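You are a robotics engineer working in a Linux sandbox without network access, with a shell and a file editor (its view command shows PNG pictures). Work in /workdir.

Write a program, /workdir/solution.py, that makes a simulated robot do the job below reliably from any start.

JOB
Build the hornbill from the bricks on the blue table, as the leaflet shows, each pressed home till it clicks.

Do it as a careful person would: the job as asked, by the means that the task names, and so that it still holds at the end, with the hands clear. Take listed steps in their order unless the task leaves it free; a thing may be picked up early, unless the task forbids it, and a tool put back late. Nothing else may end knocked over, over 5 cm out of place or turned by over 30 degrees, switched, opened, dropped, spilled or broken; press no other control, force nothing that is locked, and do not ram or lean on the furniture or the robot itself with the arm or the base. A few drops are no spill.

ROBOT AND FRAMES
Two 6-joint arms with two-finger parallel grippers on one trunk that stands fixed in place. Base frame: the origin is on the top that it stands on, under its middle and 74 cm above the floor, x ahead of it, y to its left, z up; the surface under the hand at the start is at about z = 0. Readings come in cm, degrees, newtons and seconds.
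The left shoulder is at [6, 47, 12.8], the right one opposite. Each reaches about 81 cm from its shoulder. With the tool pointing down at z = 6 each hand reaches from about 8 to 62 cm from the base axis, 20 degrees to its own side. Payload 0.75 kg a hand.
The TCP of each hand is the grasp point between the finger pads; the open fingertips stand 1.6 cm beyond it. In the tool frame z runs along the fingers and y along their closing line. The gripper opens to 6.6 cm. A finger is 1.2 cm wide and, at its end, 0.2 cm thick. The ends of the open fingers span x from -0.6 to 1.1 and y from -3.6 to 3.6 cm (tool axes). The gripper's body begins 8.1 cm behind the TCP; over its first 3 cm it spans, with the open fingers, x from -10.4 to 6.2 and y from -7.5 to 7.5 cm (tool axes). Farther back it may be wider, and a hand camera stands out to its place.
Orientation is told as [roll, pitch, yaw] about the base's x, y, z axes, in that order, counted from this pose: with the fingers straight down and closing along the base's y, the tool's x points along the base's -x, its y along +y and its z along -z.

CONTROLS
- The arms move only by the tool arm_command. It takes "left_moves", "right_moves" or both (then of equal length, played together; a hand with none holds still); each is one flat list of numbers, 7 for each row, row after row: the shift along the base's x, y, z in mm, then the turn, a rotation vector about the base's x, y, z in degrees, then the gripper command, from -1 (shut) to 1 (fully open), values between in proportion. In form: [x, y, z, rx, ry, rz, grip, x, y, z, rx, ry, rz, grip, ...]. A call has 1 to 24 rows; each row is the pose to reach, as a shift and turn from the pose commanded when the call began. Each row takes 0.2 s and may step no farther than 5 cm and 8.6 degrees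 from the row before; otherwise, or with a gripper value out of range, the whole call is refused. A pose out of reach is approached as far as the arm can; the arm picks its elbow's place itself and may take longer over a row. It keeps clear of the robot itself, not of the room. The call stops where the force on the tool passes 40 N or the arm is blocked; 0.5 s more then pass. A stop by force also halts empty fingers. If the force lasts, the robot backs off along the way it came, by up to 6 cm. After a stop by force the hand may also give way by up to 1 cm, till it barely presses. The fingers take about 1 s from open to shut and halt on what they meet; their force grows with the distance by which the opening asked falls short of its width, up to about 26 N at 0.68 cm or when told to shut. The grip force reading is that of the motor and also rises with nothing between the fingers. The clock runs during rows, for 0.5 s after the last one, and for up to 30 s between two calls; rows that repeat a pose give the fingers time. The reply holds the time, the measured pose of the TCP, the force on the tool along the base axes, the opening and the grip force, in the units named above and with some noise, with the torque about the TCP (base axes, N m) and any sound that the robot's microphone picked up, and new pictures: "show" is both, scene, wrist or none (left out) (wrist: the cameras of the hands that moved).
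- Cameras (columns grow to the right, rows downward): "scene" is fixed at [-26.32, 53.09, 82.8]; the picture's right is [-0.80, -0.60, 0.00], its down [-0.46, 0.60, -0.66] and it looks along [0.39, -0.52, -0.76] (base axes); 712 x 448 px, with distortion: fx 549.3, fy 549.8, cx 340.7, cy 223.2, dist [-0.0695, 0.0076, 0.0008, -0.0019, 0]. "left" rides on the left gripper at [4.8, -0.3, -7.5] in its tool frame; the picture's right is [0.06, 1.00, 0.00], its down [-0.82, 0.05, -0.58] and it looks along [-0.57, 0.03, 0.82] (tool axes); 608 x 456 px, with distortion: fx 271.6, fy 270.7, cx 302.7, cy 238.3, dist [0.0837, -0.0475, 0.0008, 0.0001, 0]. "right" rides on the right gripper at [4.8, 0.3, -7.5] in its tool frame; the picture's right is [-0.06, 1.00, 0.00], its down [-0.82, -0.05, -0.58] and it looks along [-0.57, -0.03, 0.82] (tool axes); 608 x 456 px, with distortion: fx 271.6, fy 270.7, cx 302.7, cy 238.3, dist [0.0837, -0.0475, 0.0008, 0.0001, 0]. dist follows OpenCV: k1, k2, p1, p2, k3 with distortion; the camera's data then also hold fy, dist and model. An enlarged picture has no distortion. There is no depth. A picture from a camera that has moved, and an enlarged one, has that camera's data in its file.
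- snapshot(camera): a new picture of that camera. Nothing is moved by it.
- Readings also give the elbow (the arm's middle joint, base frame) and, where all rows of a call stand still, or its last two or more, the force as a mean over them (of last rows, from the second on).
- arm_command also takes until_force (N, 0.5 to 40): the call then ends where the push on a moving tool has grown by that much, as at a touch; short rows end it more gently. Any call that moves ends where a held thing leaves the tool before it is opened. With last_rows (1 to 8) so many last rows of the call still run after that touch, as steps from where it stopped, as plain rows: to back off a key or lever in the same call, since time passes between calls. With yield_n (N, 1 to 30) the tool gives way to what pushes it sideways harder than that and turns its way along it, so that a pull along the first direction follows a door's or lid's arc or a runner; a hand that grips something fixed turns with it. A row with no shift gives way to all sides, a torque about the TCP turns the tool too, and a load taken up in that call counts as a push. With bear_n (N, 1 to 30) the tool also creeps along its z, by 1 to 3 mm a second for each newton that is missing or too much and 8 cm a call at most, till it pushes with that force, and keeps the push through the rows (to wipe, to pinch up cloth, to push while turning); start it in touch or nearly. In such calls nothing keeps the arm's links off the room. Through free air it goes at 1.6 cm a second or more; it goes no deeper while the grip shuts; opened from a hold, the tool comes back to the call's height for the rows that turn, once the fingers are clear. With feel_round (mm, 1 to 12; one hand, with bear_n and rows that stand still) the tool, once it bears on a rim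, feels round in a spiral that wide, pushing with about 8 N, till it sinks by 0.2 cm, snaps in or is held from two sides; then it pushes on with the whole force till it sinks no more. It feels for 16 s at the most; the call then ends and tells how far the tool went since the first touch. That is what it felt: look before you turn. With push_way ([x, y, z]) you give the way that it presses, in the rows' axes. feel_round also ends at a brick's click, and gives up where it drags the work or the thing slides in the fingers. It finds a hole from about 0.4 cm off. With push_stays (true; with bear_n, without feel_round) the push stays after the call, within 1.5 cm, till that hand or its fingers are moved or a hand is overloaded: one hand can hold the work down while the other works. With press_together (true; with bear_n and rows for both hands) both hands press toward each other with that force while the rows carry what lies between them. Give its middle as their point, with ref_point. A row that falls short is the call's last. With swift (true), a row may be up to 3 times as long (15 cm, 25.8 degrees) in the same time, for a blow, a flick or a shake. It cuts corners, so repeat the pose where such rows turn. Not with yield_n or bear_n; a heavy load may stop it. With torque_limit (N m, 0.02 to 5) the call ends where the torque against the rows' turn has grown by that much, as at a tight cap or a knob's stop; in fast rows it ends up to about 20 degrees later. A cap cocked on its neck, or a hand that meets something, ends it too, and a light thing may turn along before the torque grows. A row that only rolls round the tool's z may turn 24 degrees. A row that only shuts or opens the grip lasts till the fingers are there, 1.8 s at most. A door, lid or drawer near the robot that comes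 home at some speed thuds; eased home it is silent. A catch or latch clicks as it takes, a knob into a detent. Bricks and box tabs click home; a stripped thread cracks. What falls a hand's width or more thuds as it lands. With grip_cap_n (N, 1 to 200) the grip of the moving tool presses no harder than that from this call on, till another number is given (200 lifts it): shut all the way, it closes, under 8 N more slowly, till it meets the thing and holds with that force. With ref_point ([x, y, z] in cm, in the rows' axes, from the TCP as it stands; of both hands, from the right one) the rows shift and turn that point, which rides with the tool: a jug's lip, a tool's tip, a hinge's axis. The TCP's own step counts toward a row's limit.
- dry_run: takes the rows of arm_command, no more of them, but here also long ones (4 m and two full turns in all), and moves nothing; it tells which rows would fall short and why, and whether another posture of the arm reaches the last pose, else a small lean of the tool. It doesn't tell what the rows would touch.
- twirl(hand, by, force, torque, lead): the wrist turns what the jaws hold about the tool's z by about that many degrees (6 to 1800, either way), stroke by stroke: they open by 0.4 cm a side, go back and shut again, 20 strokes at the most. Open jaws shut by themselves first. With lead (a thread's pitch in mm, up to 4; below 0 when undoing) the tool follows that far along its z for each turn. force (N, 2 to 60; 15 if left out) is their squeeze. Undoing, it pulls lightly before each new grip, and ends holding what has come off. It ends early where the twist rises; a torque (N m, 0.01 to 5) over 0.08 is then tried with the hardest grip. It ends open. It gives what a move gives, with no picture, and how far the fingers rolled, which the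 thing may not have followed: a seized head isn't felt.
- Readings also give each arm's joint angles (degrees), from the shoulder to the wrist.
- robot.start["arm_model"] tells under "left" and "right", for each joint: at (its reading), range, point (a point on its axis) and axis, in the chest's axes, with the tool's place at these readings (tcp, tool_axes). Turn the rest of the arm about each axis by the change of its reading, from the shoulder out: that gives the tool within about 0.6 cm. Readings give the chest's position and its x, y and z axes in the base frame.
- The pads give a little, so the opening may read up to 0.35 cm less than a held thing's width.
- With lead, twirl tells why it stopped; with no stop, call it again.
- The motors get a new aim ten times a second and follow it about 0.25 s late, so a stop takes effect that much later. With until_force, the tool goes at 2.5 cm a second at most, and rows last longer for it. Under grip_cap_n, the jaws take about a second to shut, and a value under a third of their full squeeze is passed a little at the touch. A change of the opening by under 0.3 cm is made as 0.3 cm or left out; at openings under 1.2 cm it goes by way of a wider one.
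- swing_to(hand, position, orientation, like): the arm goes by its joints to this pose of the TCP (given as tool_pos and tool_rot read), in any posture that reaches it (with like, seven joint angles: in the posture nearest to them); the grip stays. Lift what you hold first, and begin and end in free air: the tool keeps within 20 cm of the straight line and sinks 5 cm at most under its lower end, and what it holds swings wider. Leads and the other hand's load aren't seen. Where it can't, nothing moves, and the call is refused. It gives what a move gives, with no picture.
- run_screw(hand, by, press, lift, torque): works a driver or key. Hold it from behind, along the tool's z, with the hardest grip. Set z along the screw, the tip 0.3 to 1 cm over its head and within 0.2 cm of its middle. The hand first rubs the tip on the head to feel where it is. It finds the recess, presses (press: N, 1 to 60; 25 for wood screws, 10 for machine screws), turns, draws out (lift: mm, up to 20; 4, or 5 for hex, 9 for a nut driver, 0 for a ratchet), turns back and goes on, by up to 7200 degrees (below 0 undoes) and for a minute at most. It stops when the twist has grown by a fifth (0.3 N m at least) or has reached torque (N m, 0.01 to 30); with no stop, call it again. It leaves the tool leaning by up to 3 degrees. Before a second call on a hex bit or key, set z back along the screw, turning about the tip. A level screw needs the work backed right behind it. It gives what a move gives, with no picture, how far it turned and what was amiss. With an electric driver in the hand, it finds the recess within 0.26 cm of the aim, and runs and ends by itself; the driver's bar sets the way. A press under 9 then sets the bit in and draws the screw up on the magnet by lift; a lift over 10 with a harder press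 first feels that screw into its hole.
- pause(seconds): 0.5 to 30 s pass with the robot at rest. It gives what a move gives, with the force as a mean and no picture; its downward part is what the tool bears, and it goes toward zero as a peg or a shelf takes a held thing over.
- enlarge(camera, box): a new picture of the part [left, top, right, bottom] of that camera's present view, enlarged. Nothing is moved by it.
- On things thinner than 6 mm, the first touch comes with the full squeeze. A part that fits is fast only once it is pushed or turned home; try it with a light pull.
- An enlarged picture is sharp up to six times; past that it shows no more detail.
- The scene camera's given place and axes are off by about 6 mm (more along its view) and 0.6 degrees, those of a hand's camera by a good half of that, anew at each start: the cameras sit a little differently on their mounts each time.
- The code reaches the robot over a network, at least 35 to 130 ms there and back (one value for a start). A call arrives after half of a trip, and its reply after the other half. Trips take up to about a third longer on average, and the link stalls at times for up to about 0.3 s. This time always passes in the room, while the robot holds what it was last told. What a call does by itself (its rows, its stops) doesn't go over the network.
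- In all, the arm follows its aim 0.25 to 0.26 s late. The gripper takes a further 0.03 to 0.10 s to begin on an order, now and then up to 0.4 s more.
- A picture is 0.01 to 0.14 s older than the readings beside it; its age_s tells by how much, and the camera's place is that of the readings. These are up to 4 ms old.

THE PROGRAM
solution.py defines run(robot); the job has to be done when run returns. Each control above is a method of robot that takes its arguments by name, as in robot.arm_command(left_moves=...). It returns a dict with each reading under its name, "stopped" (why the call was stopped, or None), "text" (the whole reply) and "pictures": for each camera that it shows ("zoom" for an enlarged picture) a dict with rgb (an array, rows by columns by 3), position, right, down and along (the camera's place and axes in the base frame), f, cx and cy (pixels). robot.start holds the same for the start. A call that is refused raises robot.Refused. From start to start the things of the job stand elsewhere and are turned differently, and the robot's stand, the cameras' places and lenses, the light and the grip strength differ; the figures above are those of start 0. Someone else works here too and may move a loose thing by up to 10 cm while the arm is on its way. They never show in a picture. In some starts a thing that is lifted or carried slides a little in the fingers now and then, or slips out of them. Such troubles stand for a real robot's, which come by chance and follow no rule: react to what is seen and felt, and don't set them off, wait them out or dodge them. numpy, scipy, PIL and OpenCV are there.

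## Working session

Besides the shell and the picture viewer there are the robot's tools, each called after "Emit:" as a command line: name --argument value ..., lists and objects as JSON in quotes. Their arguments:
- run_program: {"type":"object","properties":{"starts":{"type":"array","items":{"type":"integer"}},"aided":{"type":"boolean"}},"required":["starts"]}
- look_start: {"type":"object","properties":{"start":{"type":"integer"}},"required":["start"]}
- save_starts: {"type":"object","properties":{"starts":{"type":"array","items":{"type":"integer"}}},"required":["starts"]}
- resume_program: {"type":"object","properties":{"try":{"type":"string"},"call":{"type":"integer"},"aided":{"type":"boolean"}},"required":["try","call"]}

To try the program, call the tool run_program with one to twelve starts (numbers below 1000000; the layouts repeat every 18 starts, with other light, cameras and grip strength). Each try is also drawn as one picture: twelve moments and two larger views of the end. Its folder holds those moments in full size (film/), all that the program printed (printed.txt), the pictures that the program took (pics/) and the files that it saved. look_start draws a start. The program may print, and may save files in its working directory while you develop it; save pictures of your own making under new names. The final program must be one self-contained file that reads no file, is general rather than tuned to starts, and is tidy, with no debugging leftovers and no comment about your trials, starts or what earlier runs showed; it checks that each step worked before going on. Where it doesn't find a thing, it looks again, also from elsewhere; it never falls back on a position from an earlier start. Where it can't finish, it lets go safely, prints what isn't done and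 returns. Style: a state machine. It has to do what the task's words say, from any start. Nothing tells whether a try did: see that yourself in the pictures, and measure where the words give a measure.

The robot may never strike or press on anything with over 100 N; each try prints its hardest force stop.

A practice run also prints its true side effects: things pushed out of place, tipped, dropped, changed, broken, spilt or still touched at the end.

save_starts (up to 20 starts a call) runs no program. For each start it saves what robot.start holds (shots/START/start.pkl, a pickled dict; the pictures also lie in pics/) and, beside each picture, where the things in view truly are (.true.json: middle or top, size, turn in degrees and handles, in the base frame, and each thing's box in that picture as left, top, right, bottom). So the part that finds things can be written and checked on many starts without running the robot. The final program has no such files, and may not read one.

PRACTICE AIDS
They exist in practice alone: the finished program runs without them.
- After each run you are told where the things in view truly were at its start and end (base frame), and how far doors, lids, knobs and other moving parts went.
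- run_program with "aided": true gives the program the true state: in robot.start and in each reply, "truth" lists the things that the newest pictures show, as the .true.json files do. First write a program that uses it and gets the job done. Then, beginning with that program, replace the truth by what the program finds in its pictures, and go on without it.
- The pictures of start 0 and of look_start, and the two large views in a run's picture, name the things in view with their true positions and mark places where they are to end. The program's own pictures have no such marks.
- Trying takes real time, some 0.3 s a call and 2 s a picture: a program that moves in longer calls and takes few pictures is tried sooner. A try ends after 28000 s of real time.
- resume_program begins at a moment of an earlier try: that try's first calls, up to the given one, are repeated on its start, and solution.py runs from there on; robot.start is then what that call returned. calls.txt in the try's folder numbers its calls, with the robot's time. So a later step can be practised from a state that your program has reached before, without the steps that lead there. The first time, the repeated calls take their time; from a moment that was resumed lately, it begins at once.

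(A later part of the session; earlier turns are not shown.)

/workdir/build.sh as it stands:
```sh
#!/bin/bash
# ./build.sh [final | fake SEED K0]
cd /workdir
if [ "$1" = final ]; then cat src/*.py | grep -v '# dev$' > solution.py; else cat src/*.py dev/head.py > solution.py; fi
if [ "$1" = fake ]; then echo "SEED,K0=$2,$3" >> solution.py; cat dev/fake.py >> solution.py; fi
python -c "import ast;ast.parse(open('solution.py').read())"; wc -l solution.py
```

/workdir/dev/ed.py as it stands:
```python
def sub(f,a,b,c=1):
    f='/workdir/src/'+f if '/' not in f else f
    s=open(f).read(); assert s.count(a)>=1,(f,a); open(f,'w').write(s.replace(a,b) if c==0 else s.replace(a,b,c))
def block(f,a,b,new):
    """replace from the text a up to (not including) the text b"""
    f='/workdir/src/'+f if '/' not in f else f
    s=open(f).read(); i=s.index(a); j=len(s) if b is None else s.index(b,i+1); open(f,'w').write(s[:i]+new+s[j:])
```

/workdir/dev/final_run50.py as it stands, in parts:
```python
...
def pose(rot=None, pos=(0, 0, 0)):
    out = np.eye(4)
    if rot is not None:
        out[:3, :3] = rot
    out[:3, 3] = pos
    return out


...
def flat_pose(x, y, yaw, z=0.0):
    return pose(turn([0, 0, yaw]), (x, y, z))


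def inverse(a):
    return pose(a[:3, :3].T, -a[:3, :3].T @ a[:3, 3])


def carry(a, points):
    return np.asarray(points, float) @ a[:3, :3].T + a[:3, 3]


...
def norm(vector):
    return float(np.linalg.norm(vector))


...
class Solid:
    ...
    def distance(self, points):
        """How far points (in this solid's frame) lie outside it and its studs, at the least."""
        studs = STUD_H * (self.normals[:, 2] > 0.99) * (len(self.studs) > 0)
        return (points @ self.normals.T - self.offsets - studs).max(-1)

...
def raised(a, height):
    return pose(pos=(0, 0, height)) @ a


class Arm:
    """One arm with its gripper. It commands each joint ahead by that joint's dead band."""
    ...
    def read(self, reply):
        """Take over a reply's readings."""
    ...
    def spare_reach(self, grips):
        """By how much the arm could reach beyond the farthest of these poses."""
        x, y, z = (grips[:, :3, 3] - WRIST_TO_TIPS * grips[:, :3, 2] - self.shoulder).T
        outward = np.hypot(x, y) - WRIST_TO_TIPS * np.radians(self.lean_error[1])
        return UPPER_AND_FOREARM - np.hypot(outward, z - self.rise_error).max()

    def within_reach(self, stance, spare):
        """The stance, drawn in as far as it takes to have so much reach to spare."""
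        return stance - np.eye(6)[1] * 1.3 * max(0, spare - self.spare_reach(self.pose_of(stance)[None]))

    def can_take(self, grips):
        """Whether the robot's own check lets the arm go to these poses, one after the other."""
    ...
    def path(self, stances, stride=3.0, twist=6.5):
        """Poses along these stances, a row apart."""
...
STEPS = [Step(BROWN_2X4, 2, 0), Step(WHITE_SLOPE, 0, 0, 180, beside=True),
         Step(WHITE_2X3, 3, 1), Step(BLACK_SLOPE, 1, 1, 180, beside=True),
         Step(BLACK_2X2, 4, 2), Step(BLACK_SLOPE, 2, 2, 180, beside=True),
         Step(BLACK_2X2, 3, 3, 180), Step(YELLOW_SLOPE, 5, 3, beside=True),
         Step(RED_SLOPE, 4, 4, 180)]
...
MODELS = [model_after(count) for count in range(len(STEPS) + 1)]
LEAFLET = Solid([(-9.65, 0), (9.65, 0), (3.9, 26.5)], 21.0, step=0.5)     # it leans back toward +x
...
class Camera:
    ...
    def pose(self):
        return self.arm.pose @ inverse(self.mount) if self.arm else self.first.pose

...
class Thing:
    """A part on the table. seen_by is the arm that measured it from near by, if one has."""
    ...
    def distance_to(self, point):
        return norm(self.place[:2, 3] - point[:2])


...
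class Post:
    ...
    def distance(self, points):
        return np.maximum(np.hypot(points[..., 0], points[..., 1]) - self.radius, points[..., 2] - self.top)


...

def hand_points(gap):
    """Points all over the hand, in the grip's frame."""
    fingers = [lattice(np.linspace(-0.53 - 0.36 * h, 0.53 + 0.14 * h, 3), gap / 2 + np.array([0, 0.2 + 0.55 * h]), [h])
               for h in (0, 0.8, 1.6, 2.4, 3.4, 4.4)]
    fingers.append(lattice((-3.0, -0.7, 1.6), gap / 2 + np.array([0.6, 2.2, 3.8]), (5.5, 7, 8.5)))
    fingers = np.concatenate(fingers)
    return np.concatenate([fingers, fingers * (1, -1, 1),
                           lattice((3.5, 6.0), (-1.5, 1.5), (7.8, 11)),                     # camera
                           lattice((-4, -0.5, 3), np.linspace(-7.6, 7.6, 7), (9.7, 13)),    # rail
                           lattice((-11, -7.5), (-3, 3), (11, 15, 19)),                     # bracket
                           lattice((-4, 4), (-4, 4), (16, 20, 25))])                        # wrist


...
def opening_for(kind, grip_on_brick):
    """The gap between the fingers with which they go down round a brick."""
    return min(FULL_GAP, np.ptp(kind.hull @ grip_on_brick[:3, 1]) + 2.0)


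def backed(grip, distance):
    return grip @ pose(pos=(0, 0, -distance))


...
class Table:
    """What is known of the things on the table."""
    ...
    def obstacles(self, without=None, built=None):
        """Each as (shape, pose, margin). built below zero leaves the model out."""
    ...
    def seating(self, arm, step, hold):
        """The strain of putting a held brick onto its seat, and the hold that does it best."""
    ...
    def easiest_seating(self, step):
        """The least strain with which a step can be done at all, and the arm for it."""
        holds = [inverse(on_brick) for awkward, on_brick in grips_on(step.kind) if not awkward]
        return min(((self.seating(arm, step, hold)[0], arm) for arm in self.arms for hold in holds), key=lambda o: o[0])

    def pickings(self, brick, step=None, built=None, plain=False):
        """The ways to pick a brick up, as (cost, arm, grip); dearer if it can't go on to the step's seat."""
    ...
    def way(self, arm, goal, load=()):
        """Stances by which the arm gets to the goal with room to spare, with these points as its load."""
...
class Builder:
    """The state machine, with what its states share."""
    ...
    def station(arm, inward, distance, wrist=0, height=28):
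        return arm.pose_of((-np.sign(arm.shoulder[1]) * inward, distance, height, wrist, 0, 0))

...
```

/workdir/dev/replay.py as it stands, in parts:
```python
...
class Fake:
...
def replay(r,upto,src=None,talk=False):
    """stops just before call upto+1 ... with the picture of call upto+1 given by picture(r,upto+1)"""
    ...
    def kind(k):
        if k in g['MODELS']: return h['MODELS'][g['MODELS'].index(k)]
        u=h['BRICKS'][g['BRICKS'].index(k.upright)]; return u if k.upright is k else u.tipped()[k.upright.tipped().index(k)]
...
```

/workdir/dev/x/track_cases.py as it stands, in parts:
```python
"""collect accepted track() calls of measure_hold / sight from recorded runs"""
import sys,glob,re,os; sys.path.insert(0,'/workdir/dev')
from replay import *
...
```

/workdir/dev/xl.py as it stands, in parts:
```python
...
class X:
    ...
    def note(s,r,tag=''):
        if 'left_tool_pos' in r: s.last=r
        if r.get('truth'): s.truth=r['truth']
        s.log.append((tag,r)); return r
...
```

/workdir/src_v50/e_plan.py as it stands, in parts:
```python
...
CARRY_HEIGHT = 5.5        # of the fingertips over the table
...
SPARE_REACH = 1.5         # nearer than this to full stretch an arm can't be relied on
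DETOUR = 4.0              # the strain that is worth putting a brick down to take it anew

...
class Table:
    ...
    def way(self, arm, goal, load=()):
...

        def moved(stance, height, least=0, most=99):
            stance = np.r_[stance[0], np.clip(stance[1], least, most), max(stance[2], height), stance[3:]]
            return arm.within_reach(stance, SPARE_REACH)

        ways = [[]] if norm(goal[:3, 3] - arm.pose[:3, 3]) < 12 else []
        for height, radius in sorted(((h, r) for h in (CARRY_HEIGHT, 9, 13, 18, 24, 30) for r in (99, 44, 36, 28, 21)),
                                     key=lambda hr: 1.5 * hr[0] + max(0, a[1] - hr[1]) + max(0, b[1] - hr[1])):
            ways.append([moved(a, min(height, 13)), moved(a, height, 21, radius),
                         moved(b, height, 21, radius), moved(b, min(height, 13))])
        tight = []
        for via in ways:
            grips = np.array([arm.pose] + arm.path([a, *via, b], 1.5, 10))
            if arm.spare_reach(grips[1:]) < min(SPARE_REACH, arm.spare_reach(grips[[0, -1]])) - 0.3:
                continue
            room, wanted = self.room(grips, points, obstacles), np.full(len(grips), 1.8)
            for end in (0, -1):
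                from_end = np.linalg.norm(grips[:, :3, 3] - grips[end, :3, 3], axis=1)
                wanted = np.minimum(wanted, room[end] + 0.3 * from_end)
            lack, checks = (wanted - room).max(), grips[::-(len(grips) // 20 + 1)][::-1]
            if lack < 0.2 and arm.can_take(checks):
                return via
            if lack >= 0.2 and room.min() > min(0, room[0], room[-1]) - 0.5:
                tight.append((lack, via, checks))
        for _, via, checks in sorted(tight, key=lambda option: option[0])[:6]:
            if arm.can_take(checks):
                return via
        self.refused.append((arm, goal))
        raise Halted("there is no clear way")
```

```bash
cd /workdir && cat dev/replay.py; grep -n "stopped" runs/051_start208/log.txt | cut -c1-160; ls dev dev/x | tr '\n' ' '
```

```text
"""replay(run, upto): run that try's own solution.py on its recorded replies; returns (globals, builder, last view pictures)"""
import glob,pickle,sys,os,cv2,numpy as np
np.set_printoptions(precision=2, suppress=True, linewidth=170)
class Stop(BaseException): pass
def rundir(r):
    a=str(r).split('/'); return glob.glob(f'/workdir/runs/{int(a[0]):03d}_start'+(a[1] if len(a)>1 else '*'))[0]
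def load(r):
    d=rundir(r); start,calls=pickle.load(open(d+'/calls.pkl','rb'))
    files=[f for f in sorted(glob.glob(d+'/pics/*.png'),key=lambda f:int(os.path.basename(f).split('_')[0])) if not os.path.basename(f).startswith('000')]
    k=0; pic={}
    for n,(name,kw,rep) in enumerate(calls,1):
        for p in rep['pictures']: pic[n]=files[k]; k+=1
    return start,calls,pic
class Fake:
    class Refused(Exception): pass
    def __init__(s,r,upto):
        s.start,s.calls,s.pic=load(r); s.n=0; s.upto=upto
    def __getattr__(s,name):
        def call(**k):
            if s.n>=s.upto or s.n>=len(s.calls): raise Stop
            nm,kw,rep=s.calls[s.n]; s.n+=1
            assert nm==name,(s.n,nm,name)
            for p in rep['pictures']: rep['pictures'][p]['rgb']=cv2.imread(s.pic[s.n])[:,:,::-1].copy()
            return rep
        return call
def replay(r,upto,src=None,talk=False):
    """stops just before call upto+1 ... with the picture of call upto+1 given by picture(r,upto+1)"""
    g={}; code=open(src or rundir(r)+'/solution.py').read().split('# ---- dev only')[0]
    exec(compile(code,'sol','exec'),g); fk=Fake(r,upto)
    g['note']=(lambda *a: print(fk.n,*[np.round(x,2) if isinstance(x,(np.ndarray,float)) else x for x in a])) if talk else (lambda *a:None)
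    full=open(src or rundir(r)+'/solution.py').read()
    if '# fake slips' in full: exec(full[full.index('SEED,K0='):],g)
    b=g['Builder'](fk)
    try: b.run()
    except Stop: pass
    fk.upto=10**9
    return g,b,fk
def current(b,g):
    """a builder of the present src with the state of b"""
    h={}; exec(compile(''.join(open(f).read() for f in sorted(glob.glob('/workdir/src/*.py'))),'new','exec'),h)
    h['note']=lambda *a: print('   ',b.robot.n,*[np.round(x,2) if isinstance(x,(np.ndarray,float)) else x for x in a])
    n=h['Builder'](b.robot); who={None:None,b.scene:n.scene,**dict(zip(b.arms,n.arms))}
    def kind(k):
        if k in g['MODELS']: return h['MODELS'][g['MODELS'].index(k)]
        u=h['BRICKS'][g['BRICKS'].index(k.upright)]; return u if k.upright is k else u.tipped()[k.upright.tipped().index(k)]
    def thing(t): return None if t is None else h['Thing'](kind(t.kind),t.place,who[t.seen_by])
    for a,o in zip(n.arms,b.arms): a.__dict__.update(o.__dict__); n.eyes[a].mount=b.eyes[o].mount
    n.scene.first.pose=b.scene.first.pose; t,o=n.table,b.table
    t.bricks,t.model,t.leaflet,t.built=[thing(x) for x in o.bricks],thing(o.model),o.leaflet,o.built
    n.arm=who[b.arm]; n.brick=t.bricks[o.bricks.index(b.brick)] if b.brick in o.bricks else thing(b.brick)
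    n.grip,n.hold,n.miss,n.surveyed=b.grip,b.hold,b.miss,b.surveyed
    return h,n
if __name__=='__main__':   # pictures of calls: replay.py run out cols width call call ...
    _,_,pic=load(sys.argv[1]); ims=[]; cols,w=int(sys.argv[3]),int(sys.argv[4])
    ns=[]
    for a in sys.argv[5:]:
        if '-' in a: lo,hi=map(int,a.split('-')); ns+=[n for n in pic if lo<=n<=hi]
        else: ns.append(int(a))
    for n in ns:
        im=cv2.imread(pic[n]); im=cv2.resize(im,(w,w*3//4),interpolation=cv2.INTER_AREA); cv2.putText(im,str(n),(4,16),0,0.55,(0,0,255),1,cv2.LINE_AA); ims.append(im)
    while len(ims)%cols: ims.append(np.zeros_like(ims[0]))
    cv2.imwrite(sys.argv[2],np.vstack([np.hstack(ims[i:i+cols]) for i in range(0,len(ims),cols)]))
257: 270    >> ['heard: click', 'stopped in row 16 (right hand): the force on the tool passed its limit at 40 N (the readings are from after the stop); the comm
dev: collect.py data.py e1.py e2.py e3.py e4.py e5.py e6.py e7.py e8.py e9.py ed.py fake.py final_run50.py head.py lint.py mont.py odd.py pole.pkl pops.py replay.py resume.py same.py seatA.pkl strokes.py sum.py t1.py t2.py t3.py t4.py t5.py t6.py t7.py t8.py viz.py x xl.py xl2.py xl3.py xl4.py  dev/x: bulge.py cnt.py cnt_37_132.pkl cnt_37_139.pkl cnt_39_145.pkl cnt_39_147.pkl cnt_39_151.pkl cnt_39_153.pkl dry.py dump.py e1.py e2.py e3.py e4.py feas.py go.py go2.py go3.py go4.py h1.py heard.py home_cases.py home_test.py looks.py mfit.py miss_34_112.pkl miss_34_117.pkl miss_34_126.pkl miss_34_127.pkl reach1.py reach2.py seat_cases.py seat_test.py slides.py sounds.py st.py t1.py t2.py track_cases.py track_test.py under.py v1.py v2.py v3.py 
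```

```bash
cd /workdir && cat > dev/x/way1.py <<'EOF'
import sys; sys.path.insert(0,'/workdir/dev')
from replay import *
g,b,fk=replay('51/200',247)
arm,table=b.arm,b.table
print(b.hold is not None, table.refused)
goal=table.refused[0][1]
print('from',arm.stance(arm.pose),arm.pose[:3,3],'to',arm.stance(goal),goal[:3,3])
load=g['carry'](b.hold,b.brick.kind.hull[::3])
pts=np.concatenate([g['hand_points'](arm.opening),load]); obs=table.obstacles()
a,bb=arm.stance(arm.pose),arm.stance(goal)
def moved(stance,height,least=0,most=99):
    stance=np.r_[stance[0],np.clip(stance[1],least,most),max(stance[2],height),stance[3:]]
    return arm.within_reach(stance,1.5)
for h,r in [(5.5,99),(13,99),(18,99),(13,36),(18,36),(18,28),(18,21),(30,21)]:
    via=[moved(a,min(h,13)),moved(a,h,21,r),moved(bb,h,21,r),moved(bb,min(h,13))]
    grips=np.array([arm.pose]+arm.path([a,*via,bb],1.5,10))
    room=table.room(grips,pts,obs)
    k=room.argmin()
    print(h,r,room[0].round(2),room[-1].round(2),room.min().round(2),k,len(grips),arm.stance(grips[k]), np.argmin([table.room(grips[k:k+1],pts,[o])[0] for o in obs]),arm.spare_reach(grips[1:]).round(2),arm.spare_reach(grips[[0,-1]]).round(2))
EOF
python dev/x/way1.py
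```

```text
True [(<Arm object at 0x7f00a1eec550>, array([[ 0.96, -0.26,  0.01, 14.12],
       [-0.26, -0.96,  0.  ,  3.99],
       [ 0.01, -0.  , -1.  ,  7.2 ],
       [ 0.  ,  0.  ,  0.  ,  1.  ]]))]
from [  93.28   35.99    5.67 -128.89   -0.45    0.08] [  3.93 -11.07   5.67] to [80.94 51.63  7.2  83.7   0.04 -0.82] [14.12  3.99  7.2 ]
5.5 99 1.79 2.19 -1.76 8 26 [ 89.76  40.46   6.11 -68.15  -0.31  -0.18] 1 6.65 6.65
13 99 1.79 2.19 -1.76 12 33 [ 89.76  40.46  13.   -68.15  -0.31  -0.18] 1 4.66 6.65
18 99 1.79 2.19 -1.76 15 39 [ 89.76  40.46  18.   -68.15  -0.31  -0.18] 1 2.53 6.65
13 36 1.79 2.19 -0.71 35 43 [80.94 47.37 13.   83.7   0.04 -0.82] 1 4.66 6.65
18 36 1.79 2.19 -0.71 38 46 [80.94 47.37 14.36 83.7   0.04 -0.82] 1 4.66 6.65
18 28 1.79 2.19 -0.7 47 55 [80.94 47.46 13.88 83.7   0.04 -0.82] 1 4.66 6.65
18 21 1.79 2.19 -0.71 55 63 [80.94 47.26 13.71 83.7   0.04 -0.82] 1 4.66 6.65
30 21 1.79 2.19 -0.64 63 71 [80.94 47.81 15.12 83.7   0.04 -0.82] 1 4.66 6.65
```

```bash
cd /workdir && cat dev/x/feas.py; cat dev/x/dry.py; cat dev/ed.py; ls shots | tr '\n' ' '
```

```text
import sys,glob,pickle,time,numpy as np,cv2,collections
np.set_printoptions(precision=1, suppress=True, linewidth=170)
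h={}; exec(compile(''.join(open(f).read() for f in sorted(glob.glob('/workdir/src/*.py'))),'new','exec'),h); h['note']=lambda *a:None
globals().update(h)
class R: start=pickle.load(open('shots/0/start.pkl','rb'))
arms=[Arm(R,s) for s in ('left','right')]
rng=np.random.default_rng(int(sys.argv[1])); bad=0; N=int(sys.argv[2])
for n in range(N):
    while True:
        x,y,yaw=rng.uniform(9,44),rng.uniform(-24,24),rng.uniform(0,360)
        pl=flat_pose(x,y,yaw)
        if MODELS[0].solid.distance(carry(inverse(pl),(0,0,0.3)))>8.5: break
    t=Table(arms); t.leaflet=flat_pose(max(45,x+rng.uniform(21,35)),rng.uniform(-20,12),rng.uniform(-12,12))
    res=[]
    for tw in (0,180):
        t.model=Thing(MODELS[0],flat_pose(x,y,yaw+tw)); res.append([t.easiest_seating(s)[0] for s in STEPS])
    res=np.array(res); w=res.max(1)
    if w.max()>9: bad+=1; print(f'{x:.0f} {y:.0f} {yaw:.0f} leaf {t.leaflet[:2,3]}',res[0],res[1])
print(bad,'of',N)
import sys,re; sys.path.insert(0,'/workdir/dev')
from replay import load
st,calls,pic=load(sys.argv[1])
for n in range(int(sys.argv[2]),int(sys.argv[3])+1):
    name,kw,rep=calls[n-1]
    if name=='dry_run': print(n,len(list(kw.values())[0])//7,rep['text'][:int(sys.argv[4]) if len(sys.argv)>4 else 330].replace('\n',' | '))
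    else: print(n,name,[ (k,rep[k]) for k in rep if k.endswith('joint angles')])
def sub(f,a,b,c=1):
    f='/workdir/src/'+f if '/' not in f else f
    s=open(f).read(); assert s.count(a)>=1,(f,a); open(f,'w').write(s.replace(a,b) if c==0 else s.replace(a,b,c))
def block(f,a,b,new):
    """replace from the text a up to (not including) the text b"""
    f='/workdir/src/'+f if '/' not in f else f
    s=open(f).read(); i=s.index(a); j=len(s) if b is None else s.index(b,i+1); open(f,'w').write(s[:i]+new+s[j:])
0 1 10 11 12 13 14 15 16 17 2 3 4 5 6 7 8 9 
```

```bash
cd /workdir && cat > dev/x/way2.py <<'EOF'
"""way2.py SRC SEED N: kinematic walk through random layouts; counts tight and missing ways"""
import sys,glob,pickle,time,numpy as np,cv2,collections
np.set_printoptions(precision=1, suppress=True, linewidth=170)
h={}; exec(compile(''.join(open(f).read() for f in sorted(glob.glob(f'/workdir/{sys.argv[1]}/*.py'))),'new','exec'),h); h['note']=lambda *a:None
globals().update(h)
class R: start=pickle.load(open('shots/0/start.pkl','rb'))
arms=[Arm(R,s) for s in ('left','right')]
Arm.can_take=lambda s,g:True
rng=np.random.default_rng(int(sys.argv[2])); N=int(sys.argv[3]); cnt=collections.Counter(); T=0
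def go(t,arm,goal,load,what):
    global T
    t0=time.process_time()
    try:
        via=t.way(arm,goal,load)
    except Halted:
        cnt['none']+=1; print(n,what,'NONE',arm.side,arm.stance(arm.pose)[:4],arm.stance(goal)[:4],goal[:3,3]); t.refused=[]
    else:
        g=np.array([arm.pose]+arm.path([arm.stance(arm.pose),*via,arm.stance(goal)],1.5,10))
        room=t.room(g,np.concatenate([hand_points(arm.opening),np.reshape(load,(-1,3))]),t.obstacles())
        if room.min()<min(0.5,room[0]-0.3,room[-1]-0.3): cnt['tight']+=1; print(n,what,'tight',arm.side,room.min().round(1),room[[0,-1]],arm.stance(arm.pose)[:4],arm.stance(goal)[:4])
        cnt['len']+=len(g)
    cnt['all']+=1; arm.pose=goal; T+=time.process_time()-t0
for n in range(N):
    t=Table(arms); x,y=rng.uniform(14,30),rng.uniform(-14,20)
    t.leaflet=flat_pose(max(45,x+rng.uniform(21,35)),rng.uniform(-20,12),rng.uniform(-12,12))
    t.model=Thing(MODELS[0],flat_pose(x,y,rng.uniform(0,360)))
    for s in STEPS:
        while True:
            p=np.array([rng.uniform(-2,40),rng.uniform(-38,42),0])
            if norm(p)>10 and min(norm(p[:2]-a.shoulder[:2]) for a in arms)>13 and t.model.kind.solid.distance(carry(inverse(t.model.place),p))>5 and all(b.distance_to(p)>5.5 for b in t.bricks) and LEAFLET.distance(carry(inverse(t.leaflet),p))>6: break
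        t.bricks.append(Thing(s.kind,flat_pose(*p[:2],rng.uniform(0,360))))
    for a in arms: a.pose=Builder.station(a,-40,21)
    for i,s in enumerate(STEPS):
        b=t.bricks[0]; o=t.pickings(b,s)
        if not o: cnt['nogrip']+=1; t.bricks.pop(0)
        else:
            _,arm,grip=o[0]; other=arms[1-arms.index(arm)]; other.opening=5; arm.opening=opening_for(b.kind,inverse(b.place)@grip)
            spot=Builder.station(other,-40,21)
            if norm(spot[:3,3]-other.pose[:3,3])>3: go(t,other,spot,(),'park')
            go(t,arm,backed(grip,8),(),'app'); t.bricks.pop(0); arm.pose=raised(grip,4.75); arm.opening=0
            strain,hold=t.seating(arm,s,inverse(grip)@b.place)
            if hold is not None and strain<t.easiest_seating(s)[0]+4.5:
                go(t,arm,t.model.place@s.seat@pose(pos=(0.8*s.beside,0,4))@inverse(hold),carry(hold,b.kind.hull[::3]),'fit')
        t.built+=1; t.model.kind=MODELS[t.built]
print(dict(cnt),'cpu',round(T))
EOF
(python dev/x/way2.py src 1 25 > /tmp/w1.txt &  python dev/x/way2.py src 2 25 > /tmp/w2.txt; wait); cat /tmp/w1.txt /tmp/w2.txt
```

```text
2 fit NONE right [97.6 25.5  5.5  4.5] [81.5 55.8  9.2 73.7] [14.2  8.2  9.2]
{'len': 17889, 'all': 461, 'none': 1} cpu 13
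8 app NONE left [-82.   54.4  11.1 -92. ] [ -89.4   18.8    8.8 -136.5] [ 6.2 28.2  8.8]
15 fit tight right 0.3 [2.3 1.3] [ 99.9  21.1   5.5 103.5] [80.2 54.5  5.4 94. ]
{'len': 17158, 'all': 466, 'none': 1, 'tight': 1} cpu 14
```

```bash
cd /workdir && python - <<'EOF'
import sys; sys.path.insert(0,'dev')
from ed import *
block('e_plan.py','        def moved(stance, height, least=0, most=99):','        tight = []','''        def moved(stance, height, least=0, most=99, swing=180):
            bearing, distance = np.clip(stance[0], -swing, swing), np.clip(stance[1], least, most)
            return arm.within_reach(np.r_[bearing, distance, max(stance[2], height), stance[3:]], SPARE_REACH)

        ways = [[]] if norm(goal[:3, 3] - arm.pose[:3, 3]) < 12 else []
        detours = sorted(product((CARRY_HEIGHT, 9, 13, 18, 24, 30), (99, 44, 36, 28, 21)),
                         key=lambda hr: 1.5 * hr[0] + max(0, a[1] - hr[1]) + max(0, b[1] - hr[1]))
        for swing, (height, radius) in product((180, CLEAR_BEARING), detours):
            ways.append([moved(a, min(height, 13)), moved(a, height, 21, radius, swing),
                         moved(b, height, 21, radius, swing), moved(b, min(height, 13))])
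''')
sub('e_plan.py','DETOUR = 4.0 ','CLEAR_BEARING = 68        # up to which a hand passes the robot\'s pole however it is turned\nDETOUR = 4.0 ')
EOF
(python dev/x/way2.py src 1 100 > /tmp/w1.txt &  python dev/x/way2.py src 2 100 > /tmp/w2.txt; wait); cat /tmp/w1.txt /tmp/w2.txt
```

```text
{'len': 71648, 'all': 1856} cpu 74
{'len': 72534, 'all': 1887} cpu 77
```

```bash
cd /workdir && sed -i 's/x,y=rng.uniform(14,30),rng.uniform(-14,20)/x,y=rng.uniform(14,41),rng.uniform(-22,22)/' dev/x/way2.py && (python dev/x/way2.py src 3 80 > /tmp/w1.txt &  python dev/x/way2.py src 4 80 > /tmp/w2.txt; wait); cat /tmp/w1.txt /tmp/w2.txt; tail -45 runs/049_start1/solution.py; cat runs/049_start1/printed.txt | head -30; grep -v state runs/049_start1/log.txt | tail -30 | cut -c1-200
```

```text
{'len': 54886, 'all': 1439} cpu 55
{'len': 54950, 'all': 1440} cpu 58
_LOG=[]; _CALLS=[]; _T0=_time.time()
def note(*a):
    def f(x):
        if isinstance(x,np.ndarray): return '['+' '.join(f'{v:.2f}' for v in x.ravel())+']'
        if isinstance(x,(float,np.floating)): return f'{x:.2f}'
        return str(x)
    _LOG.append(f'{len(_CALLS):4d} '+' '.join(f(x) for x in a))
class _Rec:
    def __init__(s,r): s.r=r; s.start=r.start; s.Refused=r.Refused
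    def __getattr__(s,n):
        def call(**k):
            rep=getattr(s.r,n)(**k); c=dict(rep); c['pictures']={p:{a:b for a,b in d.items() if a!='rgb'} for p,d in rep.get('pictures',{}).items()}
            _CALLS.append((n,k,c))
            if n=='arm_command':
                e=[l for l in rep['text'].split('\n') if not l.startswith(('left_','right_','chest','time','stops so','left joints allow','right joints allow'))]
                if e: note('   >>',e)
            return rep
        return call
_run=run
def run(robot):
    try: _run(_Rec(robot))
    except Exception: _LOG.append(_tb.format_exc()); print(_tb.format_exc()[-600:])
    finally:
        open('log.txt','w').write('\n'.join(_LOG)+'\n'); _pk.dump((robot.start,_CALLS),open('calls.pkl','wb'))
        print('real',round(_time.time()-_T0),'cpu',round(_time.process_time()),'strokes',sum('MISS' in l for l in _LOG),'halts',sum('HALT' in l for l in _LOG))

def _run(robot):
    b=Builder(robot); b.prepare(); t=b.table; t.leaflet=None
    rng=np.random.default_rng(5); out=[]
    t.model=Thing(MODELS[0],flat_pose(25,12,0)); 
    for zone,count in (('pole',70),('base',70),('far',30)):
        fails=0
        for n in range(count):
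            while True:
                a=rng.uniform(0,360); d=turn([0,0,a])[:2,0]; sh=b.arms[int(rng.integers(2))].shoulder[:2]
                p={'pole':rng.uniform(8,12)*d,'base':sh+rng.uniform(12,18)*d,'far':sh+rng.uniform(54,60)*d}[zone]
                near=min(norm(p-arm.shoulder[:2]) for arm in b.arms)
                if p[0]>-3 and abs(p[1])<47 and p[0]<50 and (zone!='far' or near>54): break
            k=int(rng.integers(9)); kind=STEPS[k].kind
            if kind.solid.distance(carry(inverse(flat_pose(*p,0)),(0,0,1)))<5.5: continue
            brick=Thing(kind,flat_pose(*p,rng.uniform(0,360))); t.bricks=[brick]; t.built=k
            t.model=Thing(MODELS[k],flat_pose(25,22 if p[1]<0 else -22,0))
            ok=b.pick_among([brick])
            if not ok: fails+=1; print(zone,kind.name,p.round(1),round(yaw_of(brick.place)),'pole',round(norm(p),1),'sh',round(near,1),len(t.pickings(brick)))
        print(zone,fails,'of',count)
pole 0 of 70
base black 2x2 slope [14.5 37.4] -96 pole 40.1 sh 12.9 24
base brown 2x4 brick [ 12.7 -36.9] -149 pole 39.1 sh 12.1 19
base brown 2x4 brick [ 17.7 -44.4] -36 pole 47.8 sh 12.0 15
base black 2x2 slope [17.5 41.4] 26 pole 45.0 sh 12.8 21
base brown 2x4 brick [ 18.  -46.1] -135 pole 49.5 sh 12.0 17
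base yellow 2x3 slope [11.1 35.1] -106 pole 36.8 sh 12.9 22
base black 2x2 slope [  6.8 -34.3] 126 pole 35.0 sh 12.7 25
base 7 of 70
far 0 of 30
real 190 cpu 17 strokes 0 halts 0
 449 plan brown 2x4 brick right 2.56 [58.78 54.99 0.75 -41.71 0.00 0.00]  
 450 plan black 2x2 brick left 5.40 [-40.54 56.97 0.75 43.83 0.86 -14.98]  
 451 plan white 2x3 brick left 5.10 [-52.15 58.41 0.75 3.05 -11.34 -9.82]  
 452 plan black 2x2 slope left 5.40 [-51.21 57.43 0.75 -52.49 -14.57 3.55]  
 453 plan red 2x2 slope left 5.10 [-54.35 57.69 0.75 -15.00 -14.04 -5.29]  
 454 plan brown 2x4 brick left 5.10 [-53.02 56.56 0.75 4.52 -11.23 -9.94]  
 455 plan black 2x2 brick right 2.38 [59.69 54.71 0.75 91.07 0.00 0.00]  
 456 plan yellow 2x3 slope left 6.32 [-54.26 64.34 0.75 25.09 -13.65 -24.45]  
 457 plan red 2x2 slope left 5.10 [-53.89 54.98 0.75 13.17 -9.79 -11.37]  
 458 plan black 2x2 slope right 5.40 [46.72 54.27 0.75 -20.93 6.53 -13.51]  
 459 plan yellow 2x3 slope right 5.10 [48.57 57.67 0.75 140.46 2.35 -14.81]  
 460 plan brown 2x4 brick left 3.10 [-57.87 55.79 0.75 0.23 0.00 0.00]  
 461 plan black 2x2 brick left 5.10 [-50.83 54.61 0.75 31.69 -4.92 -14.17]  
 462 plan yellow 2x3 slope left 5.10 [-55.37 54.39 0.75 9.71 -10.73 -10.48]  
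 463 plan black 2x2 slope left 5.10 [-47.90 54.51 0.75 5.33 -10.15 -11.05]  
 464 plan red 2x2 slope right 5.40 [46.91 56.35 0.75 8.27 12.31 -8.57]  
 465 plan black 2x2 brick right 5.10 [54.83 58.08 0.75 8.50 13.40 -6.73]  
 466 plan white 2x2 slope left 5.70 [-52.38 59.65 0.75 29.51 -5.83 -13.82]  
 467 plan white 2x2 slope left 5.62 [-51.71 60.68 0.75 34.76 -8.16 -26.78]  
 468 plan black 2x2 brick left 5.10 [-43.57 59.29 0.75 -11.27 -12.26 -8.64]  
 469 plan black 2x2 brick right 5.40 [44.12 55.22 0.75 -136.18 14.99 -0.54]  
 470 plan brown 2x4 brick right 5.10 [49.61 57.04 0.75 4.30 12.12 -8.84]  
 471 plan black 2x2 brick left 5.40 [-47.91 54.17 0.75 3.66 -10.47 -10.74]  
 472 plan black 2x2 slope left 1.86 [-59.83 54.39 0.75 -28.09 0.00 0.00]  
 473 plan black 2x2 slope left 5.10 [-37.29 54.20 0.75 34.92 -0.62 -14.99]  
 474 plan black 2x2 slope right 6.52 [43.90 59.26 0.75 117.50 -8.93 -26.54]  
 475 plan white 2x3 brick right 5.10 [43.02 54.42 0.75 117.96 -4.89 -14.18]  
 476 plan white 2x3 brick right 5.10 [39.98 55.90 0.75 127.83 -3.17 -14.66]  
 477 plan black 2x2 slope right 5.10 [48.47 54.26 0.75 28.02 14.58 -3.50]  
 478 plan white 2x3 brick right 5.60 [37.70 54.77 0.75 75.92 13.74 6.01]  
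```

```bash
cd /workdir && python - <<'EOF'
import sys; sys.path.insert(0,'dev')
from ed import *
sub('e_plan.py','''            if lack < 0.2 and arm.can_take(checks):
''','''            if lack < 0.2 and arm.can_take(checks):
                note("WAY", [id(each) for each in ways].index(id(via)), lack) if [id(each) for each in ways].index(id(via)) > 29 else 0  # dev
''')
sub('e_plan.py','''            if arm.can_take(checks):
                return via
        self.refused''','''            if arm.can_take(checks):
                note("TIGHT", _)  # dev
                return via
        self.refused''')
EOF
./build.sh final && python dev/lint.py; ./build.sh
```

```text
2000 solution.py
long lines []
no docstring: []
[]
2049 solution.py
```

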